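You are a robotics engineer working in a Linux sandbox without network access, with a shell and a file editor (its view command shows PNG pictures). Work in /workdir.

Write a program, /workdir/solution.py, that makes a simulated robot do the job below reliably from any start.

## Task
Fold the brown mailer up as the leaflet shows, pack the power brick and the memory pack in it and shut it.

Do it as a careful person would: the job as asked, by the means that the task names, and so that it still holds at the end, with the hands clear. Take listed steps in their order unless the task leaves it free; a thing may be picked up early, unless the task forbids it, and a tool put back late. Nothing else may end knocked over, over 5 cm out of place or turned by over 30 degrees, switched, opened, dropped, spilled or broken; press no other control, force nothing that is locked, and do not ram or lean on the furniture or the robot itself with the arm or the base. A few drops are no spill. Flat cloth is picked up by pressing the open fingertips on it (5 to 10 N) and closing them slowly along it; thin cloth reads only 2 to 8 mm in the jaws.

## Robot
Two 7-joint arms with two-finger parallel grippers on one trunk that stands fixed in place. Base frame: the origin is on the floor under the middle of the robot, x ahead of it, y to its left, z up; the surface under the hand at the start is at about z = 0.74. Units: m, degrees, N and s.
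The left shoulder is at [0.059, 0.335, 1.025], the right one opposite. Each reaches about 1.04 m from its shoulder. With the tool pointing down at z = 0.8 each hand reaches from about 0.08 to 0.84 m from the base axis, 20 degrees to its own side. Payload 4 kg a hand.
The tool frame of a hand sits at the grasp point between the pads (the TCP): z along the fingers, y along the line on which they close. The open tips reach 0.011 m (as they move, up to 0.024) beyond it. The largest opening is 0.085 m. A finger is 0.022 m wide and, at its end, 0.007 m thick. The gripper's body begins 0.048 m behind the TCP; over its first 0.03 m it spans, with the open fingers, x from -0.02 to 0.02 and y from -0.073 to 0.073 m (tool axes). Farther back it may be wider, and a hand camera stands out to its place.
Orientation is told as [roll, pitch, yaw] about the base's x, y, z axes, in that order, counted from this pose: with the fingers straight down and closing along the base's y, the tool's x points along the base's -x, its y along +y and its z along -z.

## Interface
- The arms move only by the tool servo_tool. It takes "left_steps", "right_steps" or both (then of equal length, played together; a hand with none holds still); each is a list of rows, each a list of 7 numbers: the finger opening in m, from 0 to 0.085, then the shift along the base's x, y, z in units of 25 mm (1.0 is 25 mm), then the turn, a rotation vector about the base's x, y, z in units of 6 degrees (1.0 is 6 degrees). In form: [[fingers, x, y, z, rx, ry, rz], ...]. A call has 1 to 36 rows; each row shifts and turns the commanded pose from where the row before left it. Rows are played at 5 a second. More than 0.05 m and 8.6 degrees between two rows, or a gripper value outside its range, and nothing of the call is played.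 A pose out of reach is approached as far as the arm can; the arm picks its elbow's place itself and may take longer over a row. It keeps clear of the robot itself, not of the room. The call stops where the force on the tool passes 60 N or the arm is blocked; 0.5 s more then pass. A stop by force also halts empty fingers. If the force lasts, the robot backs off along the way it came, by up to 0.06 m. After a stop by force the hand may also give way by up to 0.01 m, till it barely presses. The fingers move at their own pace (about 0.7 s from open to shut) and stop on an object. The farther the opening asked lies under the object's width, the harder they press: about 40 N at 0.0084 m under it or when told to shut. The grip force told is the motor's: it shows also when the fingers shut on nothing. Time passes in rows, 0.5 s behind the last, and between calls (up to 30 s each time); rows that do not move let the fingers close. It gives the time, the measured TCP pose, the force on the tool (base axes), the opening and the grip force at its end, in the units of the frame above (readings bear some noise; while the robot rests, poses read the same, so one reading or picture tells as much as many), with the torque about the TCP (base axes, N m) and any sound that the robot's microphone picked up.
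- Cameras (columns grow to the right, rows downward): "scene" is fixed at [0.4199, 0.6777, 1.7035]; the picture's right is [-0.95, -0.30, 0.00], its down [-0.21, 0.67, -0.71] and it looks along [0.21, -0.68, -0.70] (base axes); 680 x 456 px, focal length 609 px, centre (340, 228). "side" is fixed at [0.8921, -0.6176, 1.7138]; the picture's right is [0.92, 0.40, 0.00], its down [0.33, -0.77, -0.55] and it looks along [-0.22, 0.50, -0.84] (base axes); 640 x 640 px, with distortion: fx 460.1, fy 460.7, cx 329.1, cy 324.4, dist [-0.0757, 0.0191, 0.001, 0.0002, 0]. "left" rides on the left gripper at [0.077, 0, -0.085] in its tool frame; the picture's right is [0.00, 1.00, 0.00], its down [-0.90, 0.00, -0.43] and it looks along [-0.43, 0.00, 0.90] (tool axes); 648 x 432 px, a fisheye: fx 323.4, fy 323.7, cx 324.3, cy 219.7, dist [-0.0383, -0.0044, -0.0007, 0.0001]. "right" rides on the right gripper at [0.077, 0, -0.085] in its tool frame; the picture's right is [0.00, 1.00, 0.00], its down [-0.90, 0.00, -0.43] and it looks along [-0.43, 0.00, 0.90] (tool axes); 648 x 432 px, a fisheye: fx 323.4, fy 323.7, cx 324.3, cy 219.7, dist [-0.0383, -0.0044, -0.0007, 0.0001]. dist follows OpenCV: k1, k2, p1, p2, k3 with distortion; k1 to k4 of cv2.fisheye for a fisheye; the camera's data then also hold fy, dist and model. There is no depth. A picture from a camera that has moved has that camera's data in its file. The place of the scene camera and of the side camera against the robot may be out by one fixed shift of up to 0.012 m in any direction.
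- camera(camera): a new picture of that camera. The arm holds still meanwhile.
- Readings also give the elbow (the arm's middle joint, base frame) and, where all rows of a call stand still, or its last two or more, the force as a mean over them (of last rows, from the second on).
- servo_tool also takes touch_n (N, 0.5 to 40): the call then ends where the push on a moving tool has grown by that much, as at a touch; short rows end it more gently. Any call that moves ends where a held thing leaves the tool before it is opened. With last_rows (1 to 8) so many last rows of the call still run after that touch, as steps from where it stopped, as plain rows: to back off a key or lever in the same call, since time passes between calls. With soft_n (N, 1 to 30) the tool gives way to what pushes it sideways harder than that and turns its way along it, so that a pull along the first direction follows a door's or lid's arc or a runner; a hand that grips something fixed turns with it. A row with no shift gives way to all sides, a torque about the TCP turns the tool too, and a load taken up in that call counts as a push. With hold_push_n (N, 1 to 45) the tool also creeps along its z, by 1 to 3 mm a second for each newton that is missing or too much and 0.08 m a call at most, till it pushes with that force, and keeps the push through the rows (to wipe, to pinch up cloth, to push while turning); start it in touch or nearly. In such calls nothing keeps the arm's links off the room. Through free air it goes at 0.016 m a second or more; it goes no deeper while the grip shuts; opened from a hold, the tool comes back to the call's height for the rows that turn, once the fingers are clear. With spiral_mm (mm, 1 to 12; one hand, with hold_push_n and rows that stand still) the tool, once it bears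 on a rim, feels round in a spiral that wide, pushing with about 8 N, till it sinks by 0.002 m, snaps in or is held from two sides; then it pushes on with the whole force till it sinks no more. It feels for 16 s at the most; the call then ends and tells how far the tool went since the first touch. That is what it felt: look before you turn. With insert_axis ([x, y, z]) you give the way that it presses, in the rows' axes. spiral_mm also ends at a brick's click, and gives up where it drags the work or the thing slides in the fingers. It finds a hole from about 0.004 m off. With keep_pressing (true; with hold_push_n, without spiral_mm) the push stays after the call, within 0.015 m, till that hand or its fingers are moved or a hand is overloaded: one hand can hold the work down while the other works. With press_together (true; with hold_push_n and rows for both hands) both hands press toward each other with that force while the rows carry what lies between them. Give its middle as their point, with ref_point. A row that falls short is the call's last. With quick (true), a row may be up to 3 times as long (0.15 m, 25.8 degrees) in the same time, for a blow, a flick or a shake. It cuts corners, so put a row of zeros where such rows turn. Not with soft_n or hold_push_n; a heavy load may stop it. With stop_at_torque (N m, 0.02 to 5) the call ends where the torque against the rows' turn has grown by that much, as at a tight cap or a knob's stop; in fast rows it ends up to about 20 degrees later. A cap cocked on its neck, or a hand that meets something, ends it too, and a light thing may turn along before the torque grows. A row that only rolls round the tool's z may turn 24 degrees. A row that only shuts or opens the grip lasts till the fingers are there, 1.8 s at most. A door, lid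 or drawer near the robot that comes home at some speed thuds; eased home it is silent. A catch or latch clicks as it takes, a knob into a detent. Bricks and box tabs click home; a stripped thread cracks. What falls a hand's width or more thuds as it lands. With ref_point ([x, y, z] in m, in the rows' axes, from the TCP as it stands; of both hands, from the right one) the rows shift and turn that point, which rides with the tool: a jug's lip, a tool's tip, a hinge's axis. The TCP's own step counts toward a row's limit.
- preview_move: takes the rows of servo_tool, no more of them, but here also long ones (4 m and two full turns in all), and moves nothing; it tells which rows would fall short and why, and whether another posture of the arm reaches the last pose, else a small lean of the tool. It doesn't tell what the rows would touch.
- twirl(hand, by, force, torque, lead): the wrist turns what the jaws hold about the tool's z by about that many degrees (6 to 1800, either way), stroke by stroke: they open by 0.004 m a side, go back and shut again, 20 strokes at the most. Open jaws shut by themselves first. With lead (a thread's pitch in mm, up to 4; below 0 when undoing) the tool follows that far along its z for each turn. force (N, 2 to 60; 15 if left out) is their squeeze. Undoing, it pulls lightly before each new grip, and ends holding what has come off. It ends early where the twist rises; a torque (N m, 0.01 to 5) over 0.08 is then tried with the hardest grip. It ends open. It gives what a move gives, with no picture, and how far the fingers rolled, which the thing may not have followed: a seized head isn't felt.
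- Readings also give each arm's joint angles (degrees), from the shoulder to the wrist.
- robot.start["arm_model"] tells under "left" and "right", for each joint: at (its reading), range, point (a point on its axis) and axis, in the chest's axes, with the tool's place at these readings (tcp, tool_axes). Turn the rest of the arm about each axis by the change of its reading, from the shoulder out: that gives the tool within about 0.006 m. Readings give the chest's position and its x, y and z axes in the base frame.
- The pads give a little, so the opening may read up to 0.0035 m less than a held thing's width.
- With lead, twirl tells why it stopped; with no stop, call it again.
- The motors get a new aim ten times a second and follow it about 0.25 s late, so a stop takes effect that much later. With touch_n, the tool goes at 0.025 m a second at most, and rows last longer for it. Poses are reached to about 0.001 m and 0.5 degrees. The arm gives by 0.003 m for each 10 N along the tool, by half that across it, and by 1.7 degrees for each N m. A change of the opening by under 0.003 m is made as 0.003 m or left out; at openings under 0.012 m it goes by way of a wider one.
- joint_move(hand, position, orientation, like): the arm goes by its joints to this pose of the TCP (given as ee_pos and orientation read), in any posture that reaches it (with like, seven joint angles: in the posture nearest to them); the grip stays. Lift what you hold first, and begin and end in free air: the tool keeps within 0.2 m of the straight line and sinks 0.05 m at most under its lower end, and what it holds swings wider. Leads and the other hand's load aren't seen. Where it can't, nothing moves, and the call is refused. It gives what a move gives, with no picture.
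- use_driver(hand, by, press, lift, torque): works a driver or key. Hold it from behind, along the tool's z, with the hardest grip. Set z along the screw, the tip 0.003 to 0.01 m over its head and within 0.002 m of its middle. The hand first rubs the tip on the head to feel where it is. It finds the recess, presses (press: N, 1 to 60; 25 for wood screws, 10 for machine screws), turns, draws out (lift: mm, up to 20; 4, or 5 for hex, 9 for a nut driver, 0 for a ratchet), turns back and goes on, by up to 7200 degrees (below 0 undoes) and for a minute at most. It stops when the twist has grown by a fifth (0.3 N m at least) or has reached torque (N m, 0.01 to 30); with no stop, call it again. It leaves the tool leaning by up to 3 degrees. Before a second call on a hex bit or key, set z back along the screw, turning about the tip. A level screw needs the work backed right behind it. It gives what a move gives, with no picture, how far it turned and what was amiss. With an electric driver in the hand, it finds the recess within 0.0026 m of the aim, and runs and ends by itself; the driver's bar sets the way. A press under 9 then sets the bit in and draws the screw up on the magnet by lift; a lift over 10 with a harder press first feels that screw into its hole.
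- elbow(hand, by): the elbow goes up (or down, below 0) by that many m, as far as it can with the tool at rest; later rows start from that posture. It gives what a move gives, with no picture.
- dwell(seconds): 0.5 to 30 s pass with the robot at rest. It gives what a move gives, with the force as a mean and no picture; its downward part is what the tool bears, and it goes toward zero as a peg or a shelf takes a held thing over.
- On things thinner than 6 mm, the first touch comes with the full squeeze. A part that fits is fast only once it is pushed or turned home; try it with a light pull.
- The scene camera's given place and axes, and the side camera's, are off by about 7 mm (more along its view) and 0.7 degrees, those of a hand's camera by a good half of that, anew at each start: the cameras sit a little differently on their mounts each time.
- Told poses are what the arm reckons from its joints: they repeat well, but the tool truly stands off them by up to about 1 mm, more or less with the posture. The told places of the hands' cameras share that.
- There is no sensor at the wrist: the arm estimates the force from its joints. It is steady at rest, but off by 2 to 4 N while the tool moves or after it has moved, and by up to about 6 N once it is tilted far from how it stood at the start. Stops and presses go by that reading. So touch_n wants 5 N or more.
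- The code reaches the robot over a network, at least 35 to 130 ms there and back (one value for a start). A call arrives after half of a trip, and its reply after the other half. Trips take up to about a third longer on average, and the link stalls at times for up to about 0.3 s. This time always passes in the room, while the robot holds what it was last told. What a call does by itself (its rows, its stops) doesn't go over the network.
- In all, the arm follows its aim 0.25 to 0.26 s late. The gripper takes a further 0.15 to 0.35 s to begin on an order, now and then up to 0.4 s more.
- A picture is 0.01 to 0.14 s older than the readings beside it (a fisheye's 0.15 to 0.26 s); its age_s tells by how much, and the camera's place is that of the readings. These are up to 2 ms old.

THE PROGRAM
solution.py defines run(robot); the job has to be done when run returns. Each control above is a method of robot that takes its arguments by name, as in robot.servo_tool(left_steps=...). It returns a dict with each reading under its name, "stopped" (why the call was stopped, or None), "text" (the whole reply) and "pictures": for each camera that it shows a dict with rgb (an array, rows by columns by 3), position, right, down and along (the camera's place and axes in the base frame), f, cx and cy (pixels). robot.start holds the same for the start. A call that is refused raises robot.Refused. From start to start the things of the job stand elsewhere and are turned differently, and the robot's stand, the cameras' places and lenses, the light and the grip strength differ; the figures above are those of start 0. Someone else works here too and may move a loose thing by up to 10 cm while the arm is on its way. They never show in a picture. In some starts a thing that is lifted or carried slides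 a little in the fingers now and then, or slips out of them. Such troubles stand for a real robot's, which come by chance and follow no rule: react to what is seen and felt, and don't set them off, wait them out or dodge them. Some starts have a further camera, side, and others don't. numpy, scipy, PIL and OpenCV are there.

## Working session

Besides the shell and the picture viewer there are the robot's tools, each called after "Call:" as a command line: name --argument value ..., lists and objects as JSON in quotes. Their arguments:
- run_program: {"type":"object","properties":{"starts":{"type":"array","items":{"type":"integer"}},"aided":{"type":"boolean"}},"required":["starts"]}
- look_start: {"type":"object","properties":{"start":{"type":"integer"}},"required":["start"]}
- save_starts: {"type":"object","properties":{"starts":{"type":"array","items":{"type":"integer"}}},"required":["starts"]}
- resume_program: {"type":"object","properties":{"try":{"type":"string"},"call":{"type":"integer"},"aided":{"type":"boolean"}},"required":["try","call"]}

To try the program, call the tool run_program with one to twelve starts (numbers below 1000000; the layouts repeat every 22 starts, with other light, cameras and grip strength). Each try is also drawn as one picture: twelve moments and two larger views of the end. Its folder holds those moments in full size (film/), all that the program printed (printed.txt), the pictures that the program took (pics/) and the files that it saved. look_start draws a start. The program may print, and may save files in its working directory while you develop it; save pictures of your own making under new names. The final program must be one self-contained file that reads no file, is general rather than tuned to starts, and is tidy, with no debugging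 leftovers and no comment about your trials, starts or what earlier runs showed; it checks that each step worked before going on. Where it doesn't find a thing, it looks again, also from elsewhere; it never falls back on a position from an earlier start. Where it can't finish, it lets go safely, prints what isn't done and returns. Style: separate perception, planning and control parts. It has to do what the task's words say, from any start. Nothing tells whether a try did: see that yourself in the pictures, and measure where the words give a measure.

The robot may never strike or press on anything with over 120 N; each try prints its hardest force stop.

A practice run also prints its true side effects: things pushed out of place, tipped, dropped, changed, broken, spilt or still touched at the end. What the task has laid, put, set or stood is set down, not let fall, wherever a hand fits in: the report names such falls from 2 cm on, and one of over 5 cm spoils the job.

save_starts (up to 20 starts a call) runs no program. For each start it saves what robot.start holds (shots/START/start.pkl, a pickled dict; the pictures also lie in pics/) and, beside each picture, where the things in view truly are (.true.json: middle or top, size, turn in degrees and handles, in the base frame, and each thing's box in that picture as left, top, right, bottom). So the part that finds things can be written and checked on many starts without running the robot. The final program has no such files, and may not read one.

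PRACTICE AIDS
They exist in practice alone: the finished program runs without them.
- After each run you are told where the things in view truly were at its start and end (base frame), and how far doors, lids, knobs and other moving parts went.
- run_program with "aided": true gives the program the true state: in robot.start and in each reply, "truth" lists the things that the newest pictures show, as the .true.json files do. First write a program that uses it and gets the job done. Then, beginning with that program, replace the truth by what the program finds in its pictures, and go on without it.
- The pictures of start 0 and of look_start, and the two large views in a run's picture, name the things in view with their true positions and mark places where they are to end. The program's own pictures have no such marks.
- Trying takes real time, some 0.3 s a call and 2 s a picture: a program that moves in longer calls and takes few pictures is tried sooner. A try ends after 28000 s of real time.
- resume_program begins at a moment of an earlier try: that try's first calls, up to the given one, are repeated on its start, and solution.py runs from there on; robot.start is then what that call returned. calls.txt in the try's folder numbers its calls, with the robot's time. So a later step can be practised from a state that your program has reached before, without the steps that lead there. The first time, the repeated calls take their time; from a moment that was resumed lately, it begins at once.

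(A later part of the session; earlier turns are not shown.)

Call:
run_program --starts '[124,125,126,127,128,129,130,131,132,133,134,135]'

```text
start 124: the program ran to its end; ended at 1037 s after 412 calls; force stops 0; side effects: none; picture: runs/088_start124/film.png
truly, at the start (base frame, m): brown mailer middle [0.557, 0.087, 0.741], turned -69.0 degrees; power brick middle [0.634, 0.39, 0.752], turned -59.0 degrees; brown mailer inside top [0.561, 0.088, 0.743], turned -69.0 degrees; memory pack middle [0.699, -0.349, 0.749], turned 80.0 degrees; brown mailer right front ear middle [0.516, -0.067, 0.741], turned to -0.0 degrees (shut 90.0, open 0.0); brown mailer right inner wall middle [0.634, -0.11, 0.741], turned to 0.0 degrees (shut 90.0, open 0.0); brown mailer right wall top middle [0.621, -0.076, 0.741], turned to 0.0 degrees (shut 90.0, open 0.0); brown mailer right outer wall middle [0.607, -0.041, 0.741], turned to 0.0 degrees (shut 90.0, open 0.0); brown mailer left wall top middle [0.493, 0.249, 0.741], turned to 0.0 degrees (shut 90.0, open 0.0); brown mailer left inner wall middle [0.48, 0.284, 0.741], turned to 0.0 degrees (shut 90.0, open 0.0); brown mailer left outer wall middle [0.507, 0.215, 0.741], turned to 0.0 degrees (shut 90.0, open 0.0); brown mailer left front ear middle [0.423, 0.171, 0.741], turned to -0.0 degrees (shut 90.0, open 0.0); brown mailer left back ear middle [0.598, 0.24, 0.741], turned to 0.0 degrees (shut 90.0, open 0.0); brown mailer front wall middle [0.468, 0.052, 0.741], turned to 0.0 degrees (shut 90.0, open 0.0); brown mailer right back ear middle [0.691, 0.002, 0.741], turned to 0.0 degrees (shut 90.0, open 0.0); brown mailer left lid wing middle [0.691, 0.265, 0.741], turned to 0.0 degrees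 (shut 90.0, open 0.0)
truly, at the end (base frame, m): brown mailer middle [0.553, 0.06, 0.741], turned -88.0 degrees; power brick middle [0.558, 0.075, 0.755], turned 3.0 degrees; brown mailer inside top [0.557, 0.06, 0.743], turned -88.0 degrees; memory pack middle [0.567, 0.003, 0.752], turned -173.0 degrees; brown mailer left wall top middle [0.55, 0.16, 0.809], turned to 92.6 degrees (shut 90.0, open 0.0); brown mailer right wall top middle [0.556, -0.041, 0.809], turned to 90.7 degrees (shut 90.0, open 0.0); brown mailer left front ear middle [0.516, 0.159, 0.775], turned to 89.5 degrees (shut 90.0, open 0.0); brown mailer right front ear middle [0.521, -0.041, 0.775], turned to 89.5 degrees (shut 90.0, open 0.0); brown mailer left outer wall middle [0.55, 0.163, 0.776], turned to 89.6 degrees (shut 90.0, open 0.0); brown mailer left lid wing middle [0.551, 0.151, 0.782], turned to 91.7 degrees (shut 90.0, open 0.0); brown mailer right lid wing middle [0.556, -0.032, 0.782], turned to 90.4 degrees (shut 90.0, open 0.0); brown mailer right outer wall middle [0.556, -0.044, 0.776], turned to 89.6 degrees (shut 90.0, open 0.0); brown mailer left inner wall middle [0.55, 0.156, 0.776], turned to 86.8 degrees (shut 90.0, open 0.0); brown mailer right inner wall middle [0.556, -0.037, 0.776], turned to 88.7 degrees (shut 90.0, open 0.0); brown mailer left back ear middle [0.583, 0.161, 0.774], turned to 89.6 degrees (shut 90.0, open 0.0); brown mailer right back ear middle [0.589, -0.04, 0.774], turned to 89.6 degrees (shut 90.0, open 0.0)
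truly, parts that move: brown mailer right front ear turns from 90 (shut) to 0 (open) degrees: -0 at the start, -1.4 to 148.8 on the way, 89.5 at the end; brown mailer right inner wall turns from 90 (shut) to 0 (open) degrees: 0 at the start, 0 to 108.5 on the way, 88.7 at the end; brown mailer right wall top turns from 90 (shut) to 0 (open) degrees: 0 at the start, 0 to 97.9 on the way, 90.7 at the end; brown mailer right outer wall turns from 90 (shut) to 0 (open) degrees: 0 at the start, 0 to 93.2 on the way, 89.6 at the end; brown mailer left wall top turns from 90 (shut) to 0 (open) degrees: 0 at the start, 0 to 98.7 on the way, 92.6 at the end; brown mailer left inner wall turns from 90 (shut) to 0 (open) degrees: 0 at the start, 0 to 109.9 on the way, 86.8 at the end; brown mailer left outer wall turns from 90 (shut) to 0 (open) degrees: 0 at the start, -0.1 to 90.4 on the way, 89.6 at the end; brown mailer left front ear turns from 90 (shut) to 0 (open) degrees: -0 at the start, -1.4 to 152.9 on the way, 89.5 at the end
The mailer is folded, packed and shut.

start 125: the program ran to its end; ended at 1121 s after 447 calls; force stops 0; side effects: none; picture: runs/088_start125/film.png
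truly, at the start (base frame, m): brown mailer middle [0.519, 0.091, 0.741], turned -60.0 degrees; power brick middle [0.772, 0.35, 0.752], turned -64.0 degrees; brown mailer inside top [0.522, 0.093, 0.743], turned -60.0 degrees; memory pack middle [0.74, -0.161, 0.749], turned 113.0 degrees; brown mailer left inner wall middle [0.413, 0.274, 0.741], turned to 0.0 degrees (shut 90.0, open 0.0); brown mailer left wall top middle [0.432, 0.242, 0.741], turned to 0.0 degrees (shut 90.0, open 0.0); brown mailer left outer wall middle [0.45, 0.21, 0.741], turned to 0.0 degrees (shut 90.0, open 0.0); brown mailer left back ear middle [0.537, 0.248, 0.741], turned to 0.0 degrees (shut 90.0, open 0.0); brown mailer right front ear middle [0.501, -0.067, 0.741], turned to -0.0 degrees (shut 90.0, open 0.0); brown mailer left front ear middle [0.374, 0.154, 0.741], turned to -0.0 degrees (shut 90.0, open 0.0); brown mailer left lid wing middle [0.625, 0.287, 0.741], turned to 0.0 degrees (shut 90.0, open 0.0); brown mailer back wall middle [0.602, 0.138, 0.741], turned to -0.0 degrees (shut 90.0, open 0.0); brown mailer right wall top middle [0.606, -0.061, 0.741], turned to 0.0 degrees (shut 90.0, open 0.0); brown mailer front wall middle [0.436, 0.043, 0.741], turned to 0.0 degrees (shut 90.0, open 0.0); brown mailer right outer wall middle [0.587, -0.029, 0.741], turned to 0.0 degrees (shut 90.0, open 0.0); brown mailer right inner wall middle [0.624, -0.093, 0.741], turned to 0.0 degrees (shut 90.0, open 0.0)
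truly, at the end (base frame, m): brown mailer middle [0.55, 0.034, 0.741], turned -91.0 degrees; power brick middle [0.556, 0.052, 0.755], turned 2.0 degrees; brown mailer inside top [0.554, 0.034, 0.743], turned -91.0 degrees; brown mailer right wall top middle [0.549, -0.066, 0.809], turned to 91.0 degrees (shut 90.0, open 0.0); brown mailer left wall top middle [0.551, 0.134, 0.809], turned to 92.4 degrees (shut 90.0, open 0.0); brown mailer right front ear middle [0.514, -0.065, 0.775], turned to 89.5 degrees (shut 90.0, open 0.0); brown mailer right outer wall middle [0.549, -0.069, 0.776], turned to 89.6 degrees (shut 90.0, open 0.0); brown mailer left front ear middle [0.517, 0.135, 0.775], turned to 89.5 degrees (shut 90.0, open 0.0); brown mailer right lid wing middle [0.549, -0.056, 0.782], turned to 93.2 degrees (shut 90.0, open 0.0); brown mailer left outer wall middle [0.551, 0.138, 0.776], turned to 89.6 degrees (shut 90.0, open 0.0); brown mailer right inner wall middle [0.549, -0.062, 0.776], turned to 88.4 degrees (shut 90.0, open 0.0); brown mailer left lid wing middle [0.552, 0.125, 0.782], turned to 91.8 degrees (shut 90.0, open 0.0); brown mailer left inner wall middle [0.551, 0.131, 0.776], turned to 87.0 degrees (shut 90.0, open 0.0); brown mailer right back ear middle [0.582, -0.066, 0.774], turned to 89.6 degrees (shut 90.0, open 0.0); brown mailer left back ear middle [0.584, 0.134, 0.774], turned to 89.6 degrees (shut 90.0, open 0.0); brown mailer lid middle [0.55, 0.034, 0.807], turned to 91.1 degrees (shut 90.0, open 0.0)
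truly, parts that move: brown mailer left inner wall turns from 90 (shut) to 0 (open) degrees: 0 at the start, 0 to 109.6 on the way, 87 at the end; brown mailer left wall top turns from 90 (shut) to 0 (open) degrees: 0 at the start, 0 to 98.5 on the way, 92.4 at the end; brown mailer left outer wall turns from 90 (shut) to 0 (open) degrees: 0 at the start, -0.1 to 90.4 on the way, 89.6 at the end; brown mailer left back ear turns from 90 (shut) to 0 (open) degrees: 0 at the start, -3.7 to 150.8 on the way, 89.6 at the end; brown mailer right front ear turns from 90 (shut) to 0 (open) degrees: -0 at the start, -3.4 to 144.4 on the way, 89.5 at the end; brown mailer left front ear turns from 90 (shut) to 0 (open) degrees: -0 at the start, -3.4 to 148.5 on the way, 89.5 at the end; brown mailer left lid wing turns from 90 (shut) to 0 (open) degrees: 0 at the start, -0.7 to 158.5 on the way, 91.8 at the end; brown mailer back wall turns from 90 (shut) to 0 (open) degrees: -0 at the start, -0 to 137.1 on the way, 91.1 at the end
The mailer is folded, packed and shut.

start 126: the program ran to its end; ended at 1029 s after 407 calls; force stops 0; side effects: none; picture: runs/088_start126/film.png
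truly, at the start (base frame, m): brown mailer middle [0.599, 0.003, 0.741], turned -94.0 degrees; power brick middle [0.735, 0.278, 0.752], turned -146.0 degrees; brown mailer inside top [0.603, 0.003, 0.743], turned -94.0 degrees; memory pack middle [0.802, -0.39, 0.749], turned 58.0 degrees; brown mailer left front ear middle [0.515, 0.138, 0.741], turned to -0.0 degrees (shut 90.0, open 0.0); brown mailer left wall top middle [0.612, 0.178, 0.741], turned to 0.0 degrees (shut 90.0, open 0.0); brown mailer left inner wall middle [0.615, 0.214, 0.741], turned to 0.0 degrees (shut 90.0, open 0.0); brown mailer left outer wall middle [0.609, 0.14, 0.741], turned to 0.0 degrees (shut 90.0, open 0.0); brown mailer front wall middle [0.504, 0.011, 0.741], turned to 0.0 degrees (shut 90.0, open 0.0); brown mailer left back ear middle [0.703, 0.123, 0.741], turned to 0.0 degrees (shut 90.0, open 0.0); brown mailer back wall middle [0.694, -0.004, 0.741], turned to -0.0 degrees (shut 90.0, open 0.0); brown mailer left lid wing middle [0.797, 0.106, 0.741], turned to 0.0 degrees (shut 90.0, open 0.0); brown mailer right front ear middle [0.495, -0.117, 0.741], turned to -0.0 degrees (shut 90.0, open 0.0); brown mailer right outer wall middle [0.588, -0.134, 0.741], turned to 0.0 degrees (shut 90.0, open 0.0); brown mailer lid middle [0.788, -0.011, 0.741], turned to -0.0 degrees (shut 90.0, open 0.0); brown mailer right back ear middle [0.683, -0.131, 0.741], turned to 0.0 degrees (shut 90.0, open 0.0)
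truly, at the end (base frame, m): brown mailer middle [0.554, 0.035, 0.741], turned -90.0 degrees; power brick middle [0.562, 0.051, 0.755], turned 179.0 degrees; brown mailer inside top [0.558, 0.035, 0.743], turned -90.0 degrees; memory pack middle [0.566, -0.018, 0.752], turned 4.0 degrees; brown mailer right wall top middle [0.554, -0.065, 0.809], turned to 92.9 degrees (shut 90.0, open 0.0); brown mailer left wall top middle [0.554, 0.135, 0.809], turned to 92.5 degrees (shut 90.0, open 0.0); brown mailer right front ear middle [0.519, -0.065, 0.775], turned to 89.5 degrees (shut 90.0, open 0.0); brown mailer left front ear middle [0.52, 0.135, 0.775], turned to 89.5 degrees (shut 90.0, open 0.0); brown mailer right outer wall middle [0.554, -0.068, 0.776], turned to 89.6 degrees (shut 90.0, open 0.0); brown mailer right lid wing middle [0.554, -0.056, 0.782], turned to 92.7 degrees (shut 90.0, open 0.0); brown mailer left outer wall middle [0.554, 0.139, 0.776], turned to 89.6 degrees (shut 90.0, open 0.0); brown mailer left lid wing middle [0.555, 0.126, 0.782], turned to 93.0 degrees (shut 90.0, open 0.0); brown mailer right inner wall middle [0.554, -0.061, 0.776], turned to 86.5 degrees (shut 90.0, open 0.0); brown mailer left inner wall middle [0.554, 0.132, 0.776], turned to 86.8 degrees (shut 90.0, open 0.0); brown mailer right back ear middle [0.587, -0.065, 0.774], turned to 89.6 degrees (shut 90.0, open 0.0); brown mailer left back ear middle [0.587, 0.135, 0.774], turned to 89.6 degrees (shut 90.0, open 0.0)
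truly, parts that move: brown mailer left front ear turns from 90 (shut) to 0 (open) degrees: -0 at the start, -2.4 to 148.3 on the way, 89.5 at the end; brown mailer left wall top turns from 90 (shut) to 0 (open) degrees: 0 at the start, 0 to 99.6 on the way, 92.5 at the end; brown mailer left inner wall turns from 90 (shut) to 0 (open) degrees: 0 at the start, 0 to 108.4 on the way, 86.8 at the end; brown mailer left outer wall turns from 90 (shut) to 0 (open) degrees: 0 at the start, -0.1 to 90.4 on the way, 89.6 at the end; brown mailer front wall turns from 90 (shut) to 0 (open) degrees: 0 at the start, 0 to 135.6 on the way, 89.2 at the end; brown mailer left back ear turns from 90 (shut) to 0 (open) degrees: 0 at the start, -3.5 to 152.2 on the way, 89.6 at the end; brown mailer back wall turns from 90 (shut) to 0 (open) degrees: -0 at the start, -0 to 136.9 on the way, 91.1 at the end; brown mailer left lid wing turns from 90 (shut) to 0 (open) degrees: 0 at the start, -1.2 to 159 on the way, 93 at the end
The mailer is folded, packed and shut.

start 127: the program ran to its end; ended at 1078 s after 425 calls; force stops 0; side effects: none; picture: runs/088_start127/film.png
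truly, at the start (base frame, m): brown mailer middle [0.517, 0.004, 0.741], turned -100.0 degrees; power brick middle [0.593, 0.294, 0.752], turned -24.0 degrees; brown mailer inside top [0.521, 0.004, 0.743], turned -100.0 degrees; memory pack middle [0.592, -0.272, 0.749], turned -140.0 degrees; brown mailer right front ear middle [0.403, -0.105, 0.741], turned to -0.0 degrees (shut 90.0, open 0.0); brown mailer right wall top middle [0.488, -0.168, 0.741], turned to 0.0 degrees (shut 90.0, open 0.0); brown mailer right outer wall middle [0.494, -0.131, 0.741], turned to 0.0 degrees (shut 90.0, open 0.0); brown mailer right inner wall middle [0.482, -0.204, 0.741], turned to 0.0 degrees (shut 90.0, open 0.0); brown mailer left front ear middle [0.446, 0.146, 0.741], turned to -0.0 degrees (shut 90.0, open 0.0); brown mailer right back ear middle [0.589, -0.137, 0.741], turned to 0.0 degrees (shut 90.0, open 0.0); brown mailer left wall top middle [0.547, 0.177, 0.741], turned to 0.0 degrees (shut 90.0, open 0.0); brown mailer left outer wall middle [0.541, 0.14, 0.741], turned to 0.0 degrees (shut 90.0, open 0.0); brown mailer front wall middle [0.424, 0.02, 0.741], turned to 0.0 degrees (shut 90.0, open 0.0); brown mailer left inner wall middle [0.553, 0.213, 0.741], turned to 0.0 degrees (shut 90.0, open 0.0); brown mailer back wall middle [0.612, -0.012, 0.741], turned to -0.0 degrees (shut 90.0, open 0.0); brown mailer left back ear middle [0.632, 0.114, 0.741], turned to 0.0 degrees (shut 90.0, open 0.0)
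truly, at the end (base frame, m): brown mailer middle [0.556, 0.037, 0.741], turned -90.0 degrees; power brick middle [0.565, 0.054, 0.755], turned 0.0 degrees; brown mailer inside top [0.56, 0.037, 0.743], turned -90.0 degrees; memory pack middle [0.568, -0.017, 0.752], turned 5.0 degrees; brown mailer right wall top middle [0.556, -0.063, 0.809], turned to 92.9 degrees (shut 90.0, open 0.0); brown mailer left wall top middle [0.557, 0.137, 0.809], turned to 92.9 degrees (shut 90.0, open 0.0); brown mailer right front ear middle [0.522, -0.063, 0.775], turned to 89.5 degrees (shut 90.0, open 0.0); brown mailer left front ear middle [0.522, 0.137, 0.775], turned to 89.5 degrees (shut 90.0, open 0.0); brown mailer right outer wall middle [0.556, -0.067, 0.776], turned to 89.6 degrees (shut 90.0, open 0.0); brown mailer right lid wing middle [0.557, -0.054, 0.782], turned to 92.5 degrees (shut 90.0, open 0.0); brown mailer left outer wall middle [0.557, 0.14, 0.776], turned to 89.6 degrees (shut 90.0, open 0.0); brown mailer left lid wing middle [0.557, 0.128, 0.782], turned to 91.5 degrees (shut 90.0, open 0.0); brown mailer right inner wall middle [0.556, -0.059, 0.776], turned to 86.5 degrees (shut 90.0, open 0.0); brown mailer left inner wall middle [0.557, 0.133, 0.776], turned to 86.5 degrees (shut 90.0, open 0.0); brown mailer right back ear middle [0.589, -0.063, 0.774], turned to 89.6 degrees (shut 90.0, open 0.0); brown mailer left back ear middle [0.59, 0.137, 0.774], turned to 89.6 degrees (shut 90.0, open 0.0)
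truly, parts that move: brown mailer right front ear turns from 90 (shut) to 0 (open) degrees: -0 at the start, -2.3 to 147.3 on the way, 89.5 at the end; brown mailer right wall top turns from 90 (shut) to 0 (open) degrees: 0 at the start, -0.3 to 98.6 on the way, 92.9 at the end; brown mailer right outer wall turns from 90 (shut) to 0 (open) degrees: 0 at the start, 0 to 93.1 on the way, 89.6 at the end; brown mailer right inner wall turns from 90 (shut) to 0 (open) degrees: 0 at the start, -0.2 to 107.7 on the way, 86.5 at the end; brown mailer left front ear turns from 90 (shut) to 0 (open) degrees: -0 at the start, -2.3 to 148.4 on the way, 89.5 at the end; brown mailer right back ear turns from 90 (shut) to 0 (open) degrees: 0 at the start, -1 to 148 on the way, 89.6 at the end; brown mailer left wall top turns from 90 (shut) to 0 (open) degrees: 0 at the start, 0 to 99.1 on the way, 92.9 at the end; brown mailer left outer wall turns from 90 (shut) to 0 (open) degrees: 0 at the start, -0.1 to 90.4 on the way, 89.6 at the end
The mailer is folded, packed and shut.

start 128: the program ran to its end; ended at 1077 s after 432 calls; force stops 0; side effects: none; picture: runs/088_start128/film.png
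truly, at the start (base frame, m): brown mailer middle [0.581, 0.081, 0.741], turned -106.0 degrees; power brick middle [0.745, 0.293, 0.752], turned -119.0 degrees; brown mailer inside top [0.585, 0.08, 0.743], turned -106.0 degrees; memory pack middle [0.661, -0.227, 0.749], turned -15.0 degrees; brown mailer right inner wall middle [0.523, -0.123, 0.741], turned to 0.0 degrees (shut 90.0, open 0.0); brown mailer right wall top middle [0.533, -0.087, 0.741], turned to 0.0 degrees (shut 90.0, open 0.0); brown mailer right front ear middle [0.455, -0.016, 0.741], turned to -0.0 degrees (shut 90.0, open 0.0); brown mailer right outer wall middle [0.543, -0.052, 0.741], turned to 0.0 degrees (shut 90.0, open 0.0); brown mailer right back ear middle [0.637, -0.068, 0.741], turned to 0.0 degrees (shut 90.0, open 0.0); brown mailer front wall middle [0.49, 0.107, 0.741], turned to 0.0 degrees (shut 90.0, open 0.0); brown mailer back wall middle [0.673, 0.054, 0.741], turned to -0.0 degrees (shut 90.0, open 0.0); brown mailer right lid wing middle [0.731, -0.085, 0.741], turned to 0.0 degrees (shut 90.0, open 0.0)
truly, at the end (base frame, m): brown mailer middle [0.552, 0.063, 0.741], turned -90.0 degrees; power brick middle [0.557, 0.08, 0.755], turned -180.0 degrees; brown mailer inside top [0.556, 0.063, 0.743], turned -90.0 degrees; memory pack middle [0.564, 0.009, 0.752], turned 6.0 degrees; brown mailer left wall top middle [0.551, 0.163, 0.809], turned to 92.6 degrees (shut 90.0, open 0.0); brown mailer right wall top middle [0.553, -0.037, 0.809], turned to 92.3 degrees (shut 90.0, open 0.0); brown mailer right front ear middle [0.518, -0.037, 0.775], turned to 89.5 degrees (shut 90.0, open 0.0); brown mailer left front ear middle [0.517, 0.163, 0.775], turned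 to 89.5 degrees (shut 90.0, open 0.0); brown mailer left outer wall middle [0.551, 0.167, 0.776], turned to 89.6 degrees (shut 90.0, open 0.0); brown mailer left lid wing middle [0.552, 0.155, 0.782], turned to 91.1 degrees (shut 90.0, open 0.0); brown mailer right outer wall middle [0.553, -0.04, 0.776], turned to 89.6 degrees (shut 90.0, open 0.0); brown mailer right lid wing middle [0.553, -0.029, 0.782], turned to 90.9 degrees (shut 90.0, open 0.0); brown mailer left inner wall middle [0.551, 0.159, 0.776], turned to 86.8 degrees (shut 90.0, open 0.0); brown mailer right inner wall middle [0.553, -0.033, 0.776], turned to 87.1 degrees (shut 90.0, open 0.0); brown mailer left back ear middle [0.584, 0.163, 0.774], turned to 89.6 degrees (shut 90.0, open 0.0); brown mailer right back ear middle [0.586, -0.037, 0.774], turned to 89.6 degrees (shut 90.0, open 0.0)
truly, parts that move: brown mailer right inner wall turns from 90 (shut) to 0 (open) degrees: 0 at the start, 0 to 109 on the way, 87.1 at the end; brown mailer right wall top turns from 90 (shut) to 0 (open) degrees: 0 at the start, 0 to 98.1 on the way, 92.3 at the end; brown mailer right front ear turns from 90 (shut) to 0 (open) degrees: -0 at the start, -1.3 to 149.1 on the way, 89.5 at the end; brown mailer right outer wall turns from 90 (shut) to 0 (open) degrees: 0 at the start, 0 to 93.3 on the way, 89.6 at the end; brown mailer right back ear turns from 90 (shut) to 0 (open) degrees: 0 at the start, -1.1 to 146.7 on the way, 89.6 at the end; brown mailer front wall turns from 90 (shut) to 0 (open) degrees: 0 at the start, 0 to 135 on the way, 89.2 at the end; brown mailer back wall turns from 90 (shut) to 0 (open) degrees: -0 at the start, -0 to 136.8 on the way, 91.1 at the end; brown mailer right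 lid wing turns from 90 (shut) to 0 (open) degrees: 0 at the start, -0.1 to 157.8 on the way, 90.9 at the end
Trying again: the left hand does not hold what it should
The mailer is folded, packed and shut.

start 129: the program ran to its end; ended at 927 s after 371 calls; force stops 0; side effects: none; picture: runs/088_start129/film.png
truly, at the start (base frame, m): brown mailer middle [0.557, 0.024, 0.741], turned -20.0 degrees; power brick middle [0.594, 0.449, 0.752], turned -85.0 degrees; brown mailer inside top [0.559, 0.027, 0.743], turned -20.0 degrees; memory pack middle [0.584, -0.245, 0.749], turned 134.0 degrees; brown mailer left lid wing middle [0.512, 0.242, 0.741], turned to 0.0 degrees (shut 90.0, open 0.0); brown mailer tuck flap middle [0.653, 0.287, 0.741], turned to -0.0 degrees (shut 90.0, open 0.0); brown mailer lid middle [0.622, 0.202, 0.741], turned to -0.0 degrees (shut 90.0, open 0.0); brown mailer left back ear middle [0.47, 0.156, 0.741], turned to 0.0 degrees (shut 90.0, open 0.0); brown mailer back wall middle [0.59, 0.114, 0.741], turned to -0.0 degrees (shut 90.0, open 0.0); brown mailer front wall middle [0.525, -0.066, 0.741], turned to 0.0 degrees (shut 90.0, open 0.0); brown mailer left front ear middle [0.405, -0.021, 0.741], turned to -0.0 degrees (shut 90.0, open 0.0); brown mailer right lid wing middle [0.732, 0.162, 0.741], turned to 0.0 degrees (shut 90.0, open 0.0); brown mailer left outer wall middle [0.428, 0.071, 0.741], turned to 0.0 degrees (shut 90.0, open 0.0); brown mailer left wall top middle [0.393, 0.083, 0.741], turned to 0.0 degrees (shut 90.0, open 0.0); brown mailer right front ear middle [0.645, -0.108, 0.741], turned to -0.0 degrees (shut 90.0, open 0.0); brown mailer left inner wall middle [0.358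, 0.096, 0.741], turned to 0.0 degrees (shut 90.0, open 0.0)
truly, at the end (base frame, m): brown mailer middle [0.555, 0.118, 0.741], turned -92.0 degrees; power brick middle [0.716, 0.507, 0.752], turned 59.0 degrees; brown mailer inside top [0.559, 0.118, 0.743], turned -92.0 degrees; memory pack middle [0.716, -0.274, 0.749], turned 140.0 degrees; brown mailer left lid wing middle [0.623, 0.233, 0.87], turned to -1.2 degrees (shut 90.0, open 0.0); brown mailer tuck flap middle [0.619, 0.116, 0.96], turned to 0.9 degrees (shut 90.0, open 0.0); brown mailer left wall top middle [0.559, 0.218, 0.809], turned to 92.9 degrees (shut 90.0, open 0.0); brown mailer right lid wing middle [0.614, -0.002, 0.87], turned to -1.2 degrees (shut 90.0, open 0.0); brown mailer left front ear middle [0.524, 0.219, 0.774], turned to 89.5 degrees (shut 90.0, open 0.0); brown mailer left outer wall middle [0.559, 0.222, 0.776], turned to 89.6 degrees (shut 90.0, open 0.0); brown mailer left inner wall middle [0.558, 0.214, 0.776], turned to 86.5 degrees (shut 90.0, open 0.0); brown mailer lid middle [0.618, 0.116, 0.869], turned to -0.5 degrees (shut 90.0, open 0.0); brown mailer right wall top middle [0.551, 0.018, 0.809], turned to 92.7 degrees (shut 90.0, open 0.0); brown mailer left back ear middle [0.593, 0.217, 0.774], turned to 89.5 degrees (shut 90.0, open 0.0); brown mailer right front ear middle [0.517, 0.019, 0.774], turned to 89.5 degrees (shut 90.0, open 0.0); brown mailer right outer wall middle [0.551, 0.015, 0.776], turned to 89.6 degrees (shut 90.0, open 0.0)
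truly, parts that move: brown mailer left lid wing turns from 90 (shut) to 0 (open) degrees: 0 at the start, -2 to 1.6 on the way, -1.2 at the end; brown mailer tuck flap turns from 90 (shut) to 0 (open) degrees: -0 at the start, -0 to 2.3 on the way, 0.9 at the end; brown mailer lid turns from 90 (shut) to 0 (open) degrees: -0 at the start, -0.9 to 13.6 on the way, -0.5 at the end; brown mailer left back ear turns from 90 (shut) to 0 (open) degrees: 0 at the start, -3.6 to 152 on the way, 89.5 at the end; brown mailer back wall turns from 90 (shut) to 0 (open) degrees: -0 at the start, -0 to 137 on the way, 89.5 at the end; brown mailer front wall turns from 90 (shut) to 0 (open) degrees: 0 at the start, -0.1 to 135.7 on the way, 89.5 at the end; brown mailer left front ear turns from 90 (shut) to 0 (open) degrees: -0 at the start, -2.5 to 148.6 on the way, 89.5 at the end; brown mailer right lid wing turns from 90 (shut) to 0 (open) degrees: 0 at the start, -1.6 to 0.1 on the way, -1.2 at the end
Stopped: the left outer and the left top and the left inner did not stay folded. Not done: rolling the side walls over the ears, packing the two things, folding the lid's wings, shutting the lid.

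start 130: the program ran to its end; ended at 1163 s after 477 calls; force stops 0; side effects: none; picture: runs/088_start130/film.png
truly, at the start (base frame, m): brown mailer middle [0.601, -0.012, 0.741], turned -99.0 degrees; power brick middle [0.654, 0.311, 0.752], turned 150.0 degrees; brown mailer inside top [0.605, -0.012, 0.743], turned -99.0 degrees; memory pack middle [0.761, -0.362, 0.749], turned -40.0 degrees; brown mailer right inner wall middle [0.569, -0.221, 0.741], turned to 0.0 degrees (shut 90.0, open 0.0); brown mailer right wall top middle [0.575, -0.184, 0.741], turned to 0.0 degrees (shut 90.0, open 0.0); brown mailer right front ear middle [0.489, -0.123, 0.741], turned to -0.0 degrees (shut 90.0, open 0.0); brown mailer right outer wall middle [0.58, -0.148, 0.741], turned to 0.0 degrees (shut 90.0, open 0.0); brown mailer right back ear middle [0.675, -0.152, 0.741], turned to 0.0 degrees (shut 90.0, open 0.0); brown mailer left front ear middle [0.527, 0.129, 0.741], turned to -0.0 degrees (shut 90.0, open 0.0); brown mailer front wall middle [0.507, 0.003, 0.741], turned to 0.0 degrees (shut 90.0, open 0.0); brown mailer left outer wall middle [0.622, 0.124, 0.741], turned to 0.0 degrees (shut 90.0, open 0.0); brown mailer left wall top middle [0.628, 0.161, 0.741], turned to 0.0 degrees (shut 90.0, open 0.0); brown mailer left inner wall middle [0.633, 0.198, 0.741], turned to 0.0 degrees (shut 90.0, open 0.0); brown mailer back wall middle [0.696, -0.026, 0.741], turned to -0.0 degrees (shut 90.0, open 0.0); brown mailer right lid wing middle [0.771, -0.156, 0.741], turned to 0.0 degrees (shut 90.0, open 0.0)
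truly, at the end (base frame, m): brown mailer middle [0.551, 0.036, 0.741], turned -89.0 degrees; power brick middle [0.557, 0.052, 0.755], turned -179.0 degrees; brown mailer inside top [0.555, 0.036, 0.743], turned -89.0 degrees; memory pack middle [0.563, -0.018, 0.752], turned 6.0 degrees; brown mailer right wall top middle [0.553, -0.064, 0.809], turned to 91.5 degrees (shut 90.0, open 0.0); brown mailer left wall top middle [0.549, 0.137, 0.809], turned to 92.9 degrees (shut 90.0, open 0.0); brown mailer right front ear middle [0.519, -0.064, 0.775], turned to 89.5 degrees (shut 90.0, open 0.0); brown mailer left front ear middle [0.515, 0.136, 0.775], turned to 89.5 degrees (shut 90.0, open 0.0); brown mailer right outer wall middle [0.553, -0.067, 0.776], turned to 89.6 degrees (shut 90.0, open 0.0); brown mailer left outer wall middle [0.549, 0.14, 0.776], turned to 89.6 degrees (shut 90.0, open 0.0); brown mailer right lid wing middle [0.554, -0.055, 0.782], turned to 92.0 degrees (shut 90.0, open 0.0); brown mailer left lid wing middle [0.55, 0.128, 0.782], turned to 92.0 degrees (shut 90.0, open 0.0); brown mailer right inner wall middle [0.553, -0.06, 0.776], turned to 87.9 degrees (shut 90.0, open 0.0); brown mailer left inner wall middle [0.55, 0.133, 0.776], turned to 86.5 degrees (shut 90.0, open 0.0); brown mailer left back ear middle [0.583, 0.137, 0.774], turned to 89.6 degrees (shut 90.0, open 0.0); brown mailer right back ear middle [0.586, -0.063, 0.774], turned to 89.6 degrees (shut 90.0, open 0.0)
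truly, parts that move: brown mailer right inner wall turns from 90 (shut) to 0 (open) degrees: 0 at the start, 0 to 110.4 on the way, 87.9 at the end; brown mailer right wall top turns from 90 (shut) to 0 (open) degrees: 0 at the start, 0 to 98.1 on the way, 91.5 at the end; brown mailer right front ear turns from 90 (shut) to 0 (open) degrees: -0 at the start, -2.3 to 147.8 on the way, 89.5 at the end; brown mailer right outer wall turns from 90 (shut) to 0 (open) degrees: 0 at the start, 0 to 93 on the way, 89.6 at the end; brown mailer right back ear turns from 90 (shut) to 0 (open) degrees: 0 at the start, -1 to 146.2 on the way, 89.6 at the end; brown mailer left front ear turns from 90 (shut) to 0 (open) degrees: -0 at the start, -2.3 to 151.5 on the way, 89.5 at the end; brown mailer front wall turns from 90 (shut) to 0 (open) degrees: 0 at the start, 0 to 135.6 on the way, 89.2 at the end; brown mailer left outer wall turns from 90 (shut) to 0 (open) degrees: 0 at the start, -0.1 to 90.4 on the way, 89.6 at the end
Trying again: the left hand does not hold what it should
Trying again: the right hand does not hold what it should
Trying again: the left hand does not hold what it should
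Trying again: the left hand does not hold what it should
Trying again: the left hand does not hold what it should
Trying again: the left hand does not hold what it should
The mailer is folded, packed and shut.

start 131: the program ran to its end; ended at 1057 s after 409 calls; force stops 0; side effects: none; picture: runs/088_start131/film.png
truly, at the start (base frame, m): brown mailer middle [0.496, 0.019, 0.741], turned -93.0 degrees; power brick middle [0.784, 0.239, 0.752], turned 166.0 degrees; brown mailer inside top [0.5, 0.019, 0.743], turned -93.0 degrees; memory pack middle [0.706, -0.375, 0.749], turned 33.0 degrees; brown mailer right inner wall middle [0.485, -0.192, 0.741], turned to 0.0 degrees (shut 90.0, open 0.0); brown mailer right wall top middle [0.487, -0.156, 0.741], turned to 0.0 degrees (shut 90.0, open 0.0); brown mailer right outer wall middle [0.489, -0.118, 0.741], turned to 0.0 degrees (shut 90.0, open 0.0); brown mailer right back ear middle [0.583, -0.113, 0.741], turned to 0.0 degrees (shut 90.0, open 0.0); brown mailer right front ear middle [0.395, -0.104, 0.741], turned to -0.0 degrees (shut 90.0, open 0.0); brown mailer right lid wing middle [0.68, -0.108, 0.741], turned to 0.0 degrees (shut 90.0, open 0.0); brown mailer back wall middle [0.591, 0.014, 0.741], turned to -0.0 degrees (shut 90.0, open 0.0); brown mailer front wall middle [0.401, 0.024, 0.741], turned to 0.0 degrees (shut 90.0, open 0.0); brown mailer lid middle [0.685, 0.01, 0.741], turned to -0.0 degrees (shut 90.0, open 0.0); brown mailer tuck flap middle [0.775, 0.005, 0.741], turned to -0.0 degrees (shut 90.0, open 0.0); brown mailer left back ear middle [0.596, 0.142, 0.741], turned to 0.0 degrees (shut 90.0, open 0.0); brown mailer left outer wall middle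 [0.503, 0.156, 0.741], turned to 0.0 degrees (shut 90.0, open 0.0)
truly, at the end (base frame, m): brown mailer middle [0.553, 0.03, 0.741], turned -88.0 degrees; power brick middle [0.557, 0.045, 0.755], turned -178.0 degrees; brown mailer inside top [0.557, 0.03, 0.743], turned -88.0 degrees; memory pack middle [0.564, -0.025, 0.752], turned 6.0 degrees; brown mailer left wall top middle [0.55, 0.13, 0.809], turned to 92.8 degrees (shut 90.0, open 0.0); brown mailer right wall top middle [0.556, -0.07, 0.809], turned to 92.6 degrees (shut 90.0, open 0.0); brown mailer right front ear middle [0.522, -0.071, 0.775], turned to 89.5 degrees (shut 90.0, open 0.0); brown mailer left front ear middle [0.516, 0.129, 0.775], turned to 89.5 degrees (shut 90.0, open 0.0); brown mailer left outer wall middle [0.55, 0.133, 0.776], turned to 89.6 degrees (shut 90.0, open 0.0); brown mailer left lid wing middle [0.551, 0.12, 0.782], turned to 92.8 degrees (shut 90.0, open 0.0); brown mailer right outer wall middle [0.556, -0.074, 0.776], turned to 89.6 degrees (shut 90.0, open 0.0); brown mailer right lid wing middle [0.556, -0.061, 0.782], turned to 92.3 degrees (shut 90.0, open 0.0); brown mailer left inner wall middle [0.55, 0.126, 0.776], turned to 86.6 degrees (shut 90.0, open 0.0); brown mailer right inner wall middle [0.556, -0.067, 0.776], turned to 86.8 degrees (shut 90.0, open 0.0); brown mailer left back ear middle [0.583, 0.131, 0.774], turned to 89.6 degrees (shut 90.0, open 0.0); brown mailer right back ear middle [0.589, -0.069, 0.774], turned to 89.6 degrees (shut 90.0, open 0.0)
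truly, parts that move: brown mailer right inner wall turns from 90 (shut) to 0 (open) degrees: 0 at the start, 0 to 109.1 on the way, 86.8 at the end; brown mailer right wall top turns from 90 (shut) to 0 (open) degrees: 0 at the start, 0 to 97.9 on the way, 92.6 at the end; brown mailer right outer wall turns from 90 (shut) to 0 (open) degrees: 0 at the start, 0 to 92.8 on the way, 89.6 at the end; brown mailer right back ear turns from 90 (shut) to 0 (open) degrees: 0 at the start, -1.1 to 146 on the way, 89.6 at the end; brown mailer right front ear turns from 90 (shut) to 0 (open) degrees: -0 at the start, -2.7 to 146.6 on the way, 89.5 at the end; brown mailer right lid wing turns from 90 (shut) to 0 (open) degrees: 0 at the start, -1.5 to 159.2 on the way, 92.3 at the end; brown mailer back wall turns from 90 (shut) to 0 (open) degrees: -0 at the start, -0 to 137 on the way, 91.1 at the end; brown mailer front wall turns from 90 (shut) to 0 (open) degrees: 0 at the start, 0 to 135.8 on the way, 89.2 at the end
The mailer is folded, packed and shut.

start 132: the program ran to its end; ended at 1058 s after 418 calls; force stops 0; side effects: none; picture: runs/088_start132/film.png
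truly, at the start (base frame, m): brown mailer middle [0.594, -0.115, 0.741], turned -87.0 degrees; power brick middle [0.768, 0.203, 0.752], turned 158.0 degrees; brown mailer inside top [0.598, -0.114, 0.743], turned -87.0 degrees; memory pack middle [0.815, -0.488, 0.749], turned 138.0 degrees; brown mailer left inner wall middle [0.585, 0.097, 0.741], turned to 0.0 degrees (shut 90.0, open 0.0); brown mailer left wall top middle [0.586, 0.06, 0.741], turned to 0.0 degrees (shut 90.0, open 0.0); brown mailer left outer wall middle [0.588, 0.023, 0.741], turned to 0.0 degrees (shut 90.0, open 0.0); brown mailer left front ear middle [0.494, 0.009, 0.741], turned to -0.0 degrees (shut 90.0, open 0.0); brown mailer left back ear middle [0.683, 0.017, 0.741], turned to 0.0 degrees (shut 90.0, open 0.0); brown mailer front wall middle [0.499, -0.119, 0.741], turned to 0.0 degrees (shut 90.0, open 0.0); brown mailer left lid wing middle [0.779, 0.011, 0.741], turned to 0.0 degrees (shut 90.0, open 0.0); brown mailer back wall middle [0.69, -0.11, 0.741], turned to -0.0 degrees (shut 90.0, open 0.0)
truly, at the end (base frame, m): brown mailer middle [0.568, 0.032, 0.741], turned -89.0 degrees; power brick middle [0.576, 0.05, 0.755], turned -179.0 degrees; brown mailer inside top [0.572, 0.032, 0.743], turned -89.0 degrees; brown mailer right wall top middle [0.57, -0.068, 0.809], turned to 92.8 degrees (shut 90.0, open 0.0); brown mailer left wall top middle [0.567, 0.132, 0.809], turned to 92.4 degrees (shut 90.0, open 0.0); brown mailer right front ear middle [0.535, -0.068, 0.775], turned to 89.5 degrees (shut 90.0, open 0.0); brown mailer left front ear middle [0.532, 0.132, 0.775], turned to 89.5 degrees (shut 90.0, open 0.0); brown mailer right lid wing middle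 [0.57, -0.06, 0.782], turned to 89.6 degrees (shut 90.0, open 0.0); brown mailer right outer wall middle [0.57, -0.071, 0.776], turned to 89.6 degrees (shut 90.0, open 0.0); brown mailer left outer wall middle [0.567, 0.136, 0.776], turned to 89.6 degrees (shut 90.0, open 0.0); brown mailer left lid wing middle [0.568, 0.124, 0.782], turned to 91.0 degrees (shut 90.0, open 0.0); brown mailer right inner wall middle [0.57, -0.064, 0.776], turned to 86.5 degrees (shut 90.0, open 0.0); brown mailer left inner wall middle [0.567, 0.129, 0.776], turned to 87.0 degrees (shut 90.0, open 0.0); brown mailer left back ear middle [0.6, 0.133, 0.774], turned to 89.6 degrees (shut 90.0, open 0.0); brown mailer right back ear middle [0.603, -0.067, 0.774], turned to 89.6 degrees (shut 90.0, open 0.0); brown mailer lid middle [0.568, 0.032, 0.807], turned to 91.1 degrees (shut 90.0, open 0.0)
truly, parts that move: brown mailer left inner wall turns from 90 (shut) to 0 (open) degrees: 0 at the start, 0 to 107.7 on the way, 87 at the end; brown mailer left wall top turns from 90 (shut) to 0 (open) degrees: 0 at the start, 0 to 99 on the way, 92.4 at the end; brown mailer left outer wall turns from 90 (shut) to 0 (open) degrees: 0 at the start, -0.1 to 90.4 on the way, 89.6 at the end; brown mailer left front ear turns from 90 (shut) to 0 (open) degrees: -0 at the start, -1.6 to 150.9 on the way, 89.5 at the end; brown mailer left back ear turns from 90 (shut) to 0 (open) degrees: 0 at the start, -3.5 to 154.3 on the way, 89.6 at the end; brown mailer front wall turns from 90 (shut) to 0 (open) degrees: 0 at the start, 0 to 135.1 on the way, 89.3 at the end; brown mailer left lid wing turns from 90 (shut) to 0 (open) degrees: 0 at the start, -0.9 to 156.2 on the way, 91 at the end; brown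 mailer back wall turns from 90 (shut) to 0 (open) degrees: -0 at the start, -0 to 136.9 on the way, 91.1 at the end
Trying again: the left hand does not hold what it should
The mailer is folded, packed and shut.

start 133: the program ran to its end; ended at 1038 s after 406 calls; force stops 0; side effects: none; picture: runs/088_start133/film.png
truly, at the start (base frame, m): brown mailer middle [0.55, -0.066, 0.741], turned -75.0 degrees; power brick middle [0.713, 0.189, 0.752], turned -178.0 degrees; brown mailer inside top [0.554, -0.065, 0.743], turned -75.0 degrees; memory pack middle [0.787, -0.255, 0.749], turned 170.0 degrees; brown mailer right front ear middle [0.492, -0.214, 0.741], turned to -0.0 degrees (shut 90.0, open 0.0); brown mailer right wall top middle [0.596, -0.235, 0.741], turned to 0.0 degrees (shut 90.0, open 0.0); brown mailer right outer wall middle [0.586, -0.199, 0.741], turned to 0.0 degrees (shut 90.0, open 0.0); brown mailer right inner wall middle [0.605, -0.27, 0.741], turned to 0.0 degrees (shut 90.0, open 0.0); brown mailer front wall middle [0.458, -0.091, 0.741], turned to 0.0 degrees (shut 90.0, open 0.0); brown mailer right back ear middle [0.674, -0.164, 0.741], turned to 0.0 degrees (shut 90.0, open 0.0); brown mailer back wall middle [0.642, -0.041, 0.741], turned to -0.0 degrees (shut 90.0, open 0.0); brown mailer left front ear middle [0.426, 0.032, 0.741], turned to -0.0 degrees (shut 90.0, open 0.0); brown mailer right lid wing middle [0.764, -0.129, 0.741], turned to 0.0 degrees (shut 90.0, open 0.0); brown mailer left outer wall middle [0.514, 0.067, 0.741], turned to 0.0 degrees (shut 90.0, open 0.0)
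truly, at the end (base frame, m): brown mailer middle [0.553, 0.034, 0.741], turned -89.0 degrees; power brick middle [0.559, 0.048, 0.755], turned 2.0 degrees; brown mailer inside top [0.557, 0.034, 0.743], turned -89.0 degrees; memory pack middle [0.565, -0.021, 0.752], turned -174.0 degrees; brown mailer left wall top middle [0.551, 0.134, 0.809], turned to 92.7 degrees (shut 90.0, open 0.0); brown mailer right wall top middle [0.555, -0.066, 0.809], turned to 91.9 degrees (shut 90.0, open 0.0); brown mailer right front ear middle [0.52, -0.066, 0.775], turned to 89.5 degrees (shut 90.0, open 0.0); brown mailer left front ear middle [0.516, 0.134, 0.775], turned to 89.5 degrees (shut 90.0, open 0.0); brown mailer left outer wall middle [0.551, 0.138, 0.776], turned to 89.6 degrees (shut 90.0, open 0.0); brown mailer right outer wall middle [0.555, -0.069, 0.776], turned to 89.6 degrees (shut 90.0, open 0.0); brown mailer left lid wing middle [0.552, 0.125, 0.782], turned to 92.3 degrees (shut 90.0, open 0.0); brown mailer right lid wing middle [0.555, -0.057, 0.782], turned to 91.7 degrees (shut 90.0, open 0.0); brown mailer left inner wall middle [0.551, 0.131, 0.776], turned to 86.7 degrees (shut 90.0, open 0.0); brown mailer right inner wall middle [0.554, -0.062, 0.776], turned to 87.5 degrees (shut 90.0, open 0.0); brown mailer left back ear middle [0.584, 0.135, 0.774], turned to 89.6 degrees (shut 90.0, open 0.0); brown mailer right back ear middle [0.588, -0.065, 0.774], turned to 89.6 degrees (shut 90.0, open 0.0)
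truly, parts that move: brown mailer right front ear turns from 90 (shut) to 0 (open) degrees: -0 at the start, -2.6 to 146 on the way, 89.5 at the end; brown mailer right wall top turns from 90 (shut) to 0 (open) degrees: 0 at the start, 0 to 98.2 on the way, 91.9 at the end; brown mailer right outer wall turns from 90 (shut) to 0 (open) degrees: 0 at the start, 0 to 93.1 on the way, 89.6 at the end; brown mailer right inner wall turns from 90 (shut) to 0 (open) degrees: 0 at the start, 0 to 109.4 on the way, 87.5 at the end; brown mailer front wall turns from 90 (shut) to 0 (open) degrees: 0 at the start, 0 to 135.7 on the way, 89.2 at the end; brown mailer right back ear turns from 90 (shut) to 0 (open) degrees: 0 at the start, -1.1 to 148.1 on the way, 89.6 at the end; brown mailer back wall turns from 90 (shut) to 0 (open) degrees: -0 at the start, -0 to 136.9 on the way, 91.1 at the end; brown mailer left front ear turns from 90 (shut) to 0 (open) degrees: -0 at the start, -2.6 to 150.3 on the way, 89.5 at the end
The mailer is folded, packed and shut.

start 134: the program ran to its end; ended at 1124 s after 446 calls; force stops 0; side effects: none; picture: runs/088_start134/film.png
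truly, at the start (base frame, m): brown mailer middle [0.587, 0.089, 0.741], turned -107.0 degrees; power brick middle [0.812, 0.339, 0.752], turned 128.0 degrees; brown mailer inside top [0.591, 0.088, 0.743], turned -107.0 degrees; memory pack middle [0.64, -0.186, 0.749], turned 153.0 degrees; brown mailer left front ear middle [0.534, 0.238, 0.741], turned to -0.0 degrees (shut 90.0, open 0.0); brown mailer front wall middle [0.496, 0.116, 0.741], turned to 0.0 degrees (shut 90.0, open 0.0); brown mailer left outer wall middle [0.627, 0.22, 0.741], turned to 0.0 degrees (shut 90.0, open 0.0); brown mailer left wall top middle [0.638, 0.256, 0.741], turned to 0.0 degrees (shut 90.0, open 0.0); brown mailer left inner wall middle [0.649, 0.291, 0.741], turned to 0.0 degrees (shut 90.0, open 0.0); brown mailer right inner wall middle [0.526, -0.114, 0.741], turned to 0.0 degrees (shut 90.0, open 0.0); brown mailer right wall top middle [0.537, -0.079, 0.741], turned to 0.0 degrees (shut 90.0, open 0.0); brown mailer right front ear middle [0.46, -0.006, 0.741], turned to -0.0 degrees (shut 90.0, open 0.0); brown mailer right outer wall middle [0.548, -0.043, 0.741], turned to 0.0 degrees (shut 90.0, open 0.0); brown mailer left back ear middle [0.715, 0.184, 0.741], turned to 0.0 degrees (shut 90.0, open 0.0); brown mailer right back ear middle [0.641, -0.061, 0.741], turned to 0.0 degrees (shut 90.0, open 0.0); brown mailer back wall middle [0.679, 0.061, 0.741], turned to -0.0 degrees (shut 90.0, open 0.0)
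truly, at the end (base frame, m): brown mailer middle [0.551, 0.036, 0.741], turned -91.0 degrees; power brick middle [0.542, 0.052, 0.755], turned 178.0 degrees; brown mailer inside top [0.555, 0.036, 0.743], turned -91.0 degrees; memory pack middle [0.561, -0.019, 0.752], turned -176.0 degrees; brown mailer right wall top middle [0.549, -0.065, 0.81], turned to 89.1 degrees (shut 90.0, open 0.0); brown mailer left wall top middle [0.552, 0.136, 0.809], turned to 92.6 degrees (shut 90.0, open 0.0); brown mailer left front ear middle [0.518, 0.136, 0.775], turned to 89.5 degrees (shut 90.0, open 0.0); brown mailer right front ear middle [0.515, -0.064, 0.775], turned to 89.5 degrees (shut 90.0, open 0.0); brown mailer right outer wall middle [0.549, -0.068, 0.776], turned to 89.6 degrees (shut 90.0, open 0.0); brown mailer left outer wall middle [0.552, 0.139, 0.776], turned to 89.6 degrees (shut 90.0, open 0.0); brown mailer right lid wing middle [0.55, -0.056, 0.782], turned to 90.9 degrees (shut 90.0, open 0.0); brown mailer left lid wing middle [0.553, 0.127, 0.782], turned to 90.7 degrees (shut 90.0, open 0.0); brown mailer right inner wall middle [0.549, -0.061, 0.776], turned to 90.3 degrees (shut 90.0, open 0.0); brown mailer left inner wall middle [0.552, 0.132, 0.776], turned to 86.8 degrees (shut 90.0, open 0.0); brown mailer right back ear middle [0.582, -0.065, 0.774], turned to 89.6 degrees (shut 90.0, open 0.0); brown mailer left back ear middle [0.585, 0.135, 0.774], turned to 89.6 degrees (shut 90.0, open 0.0)
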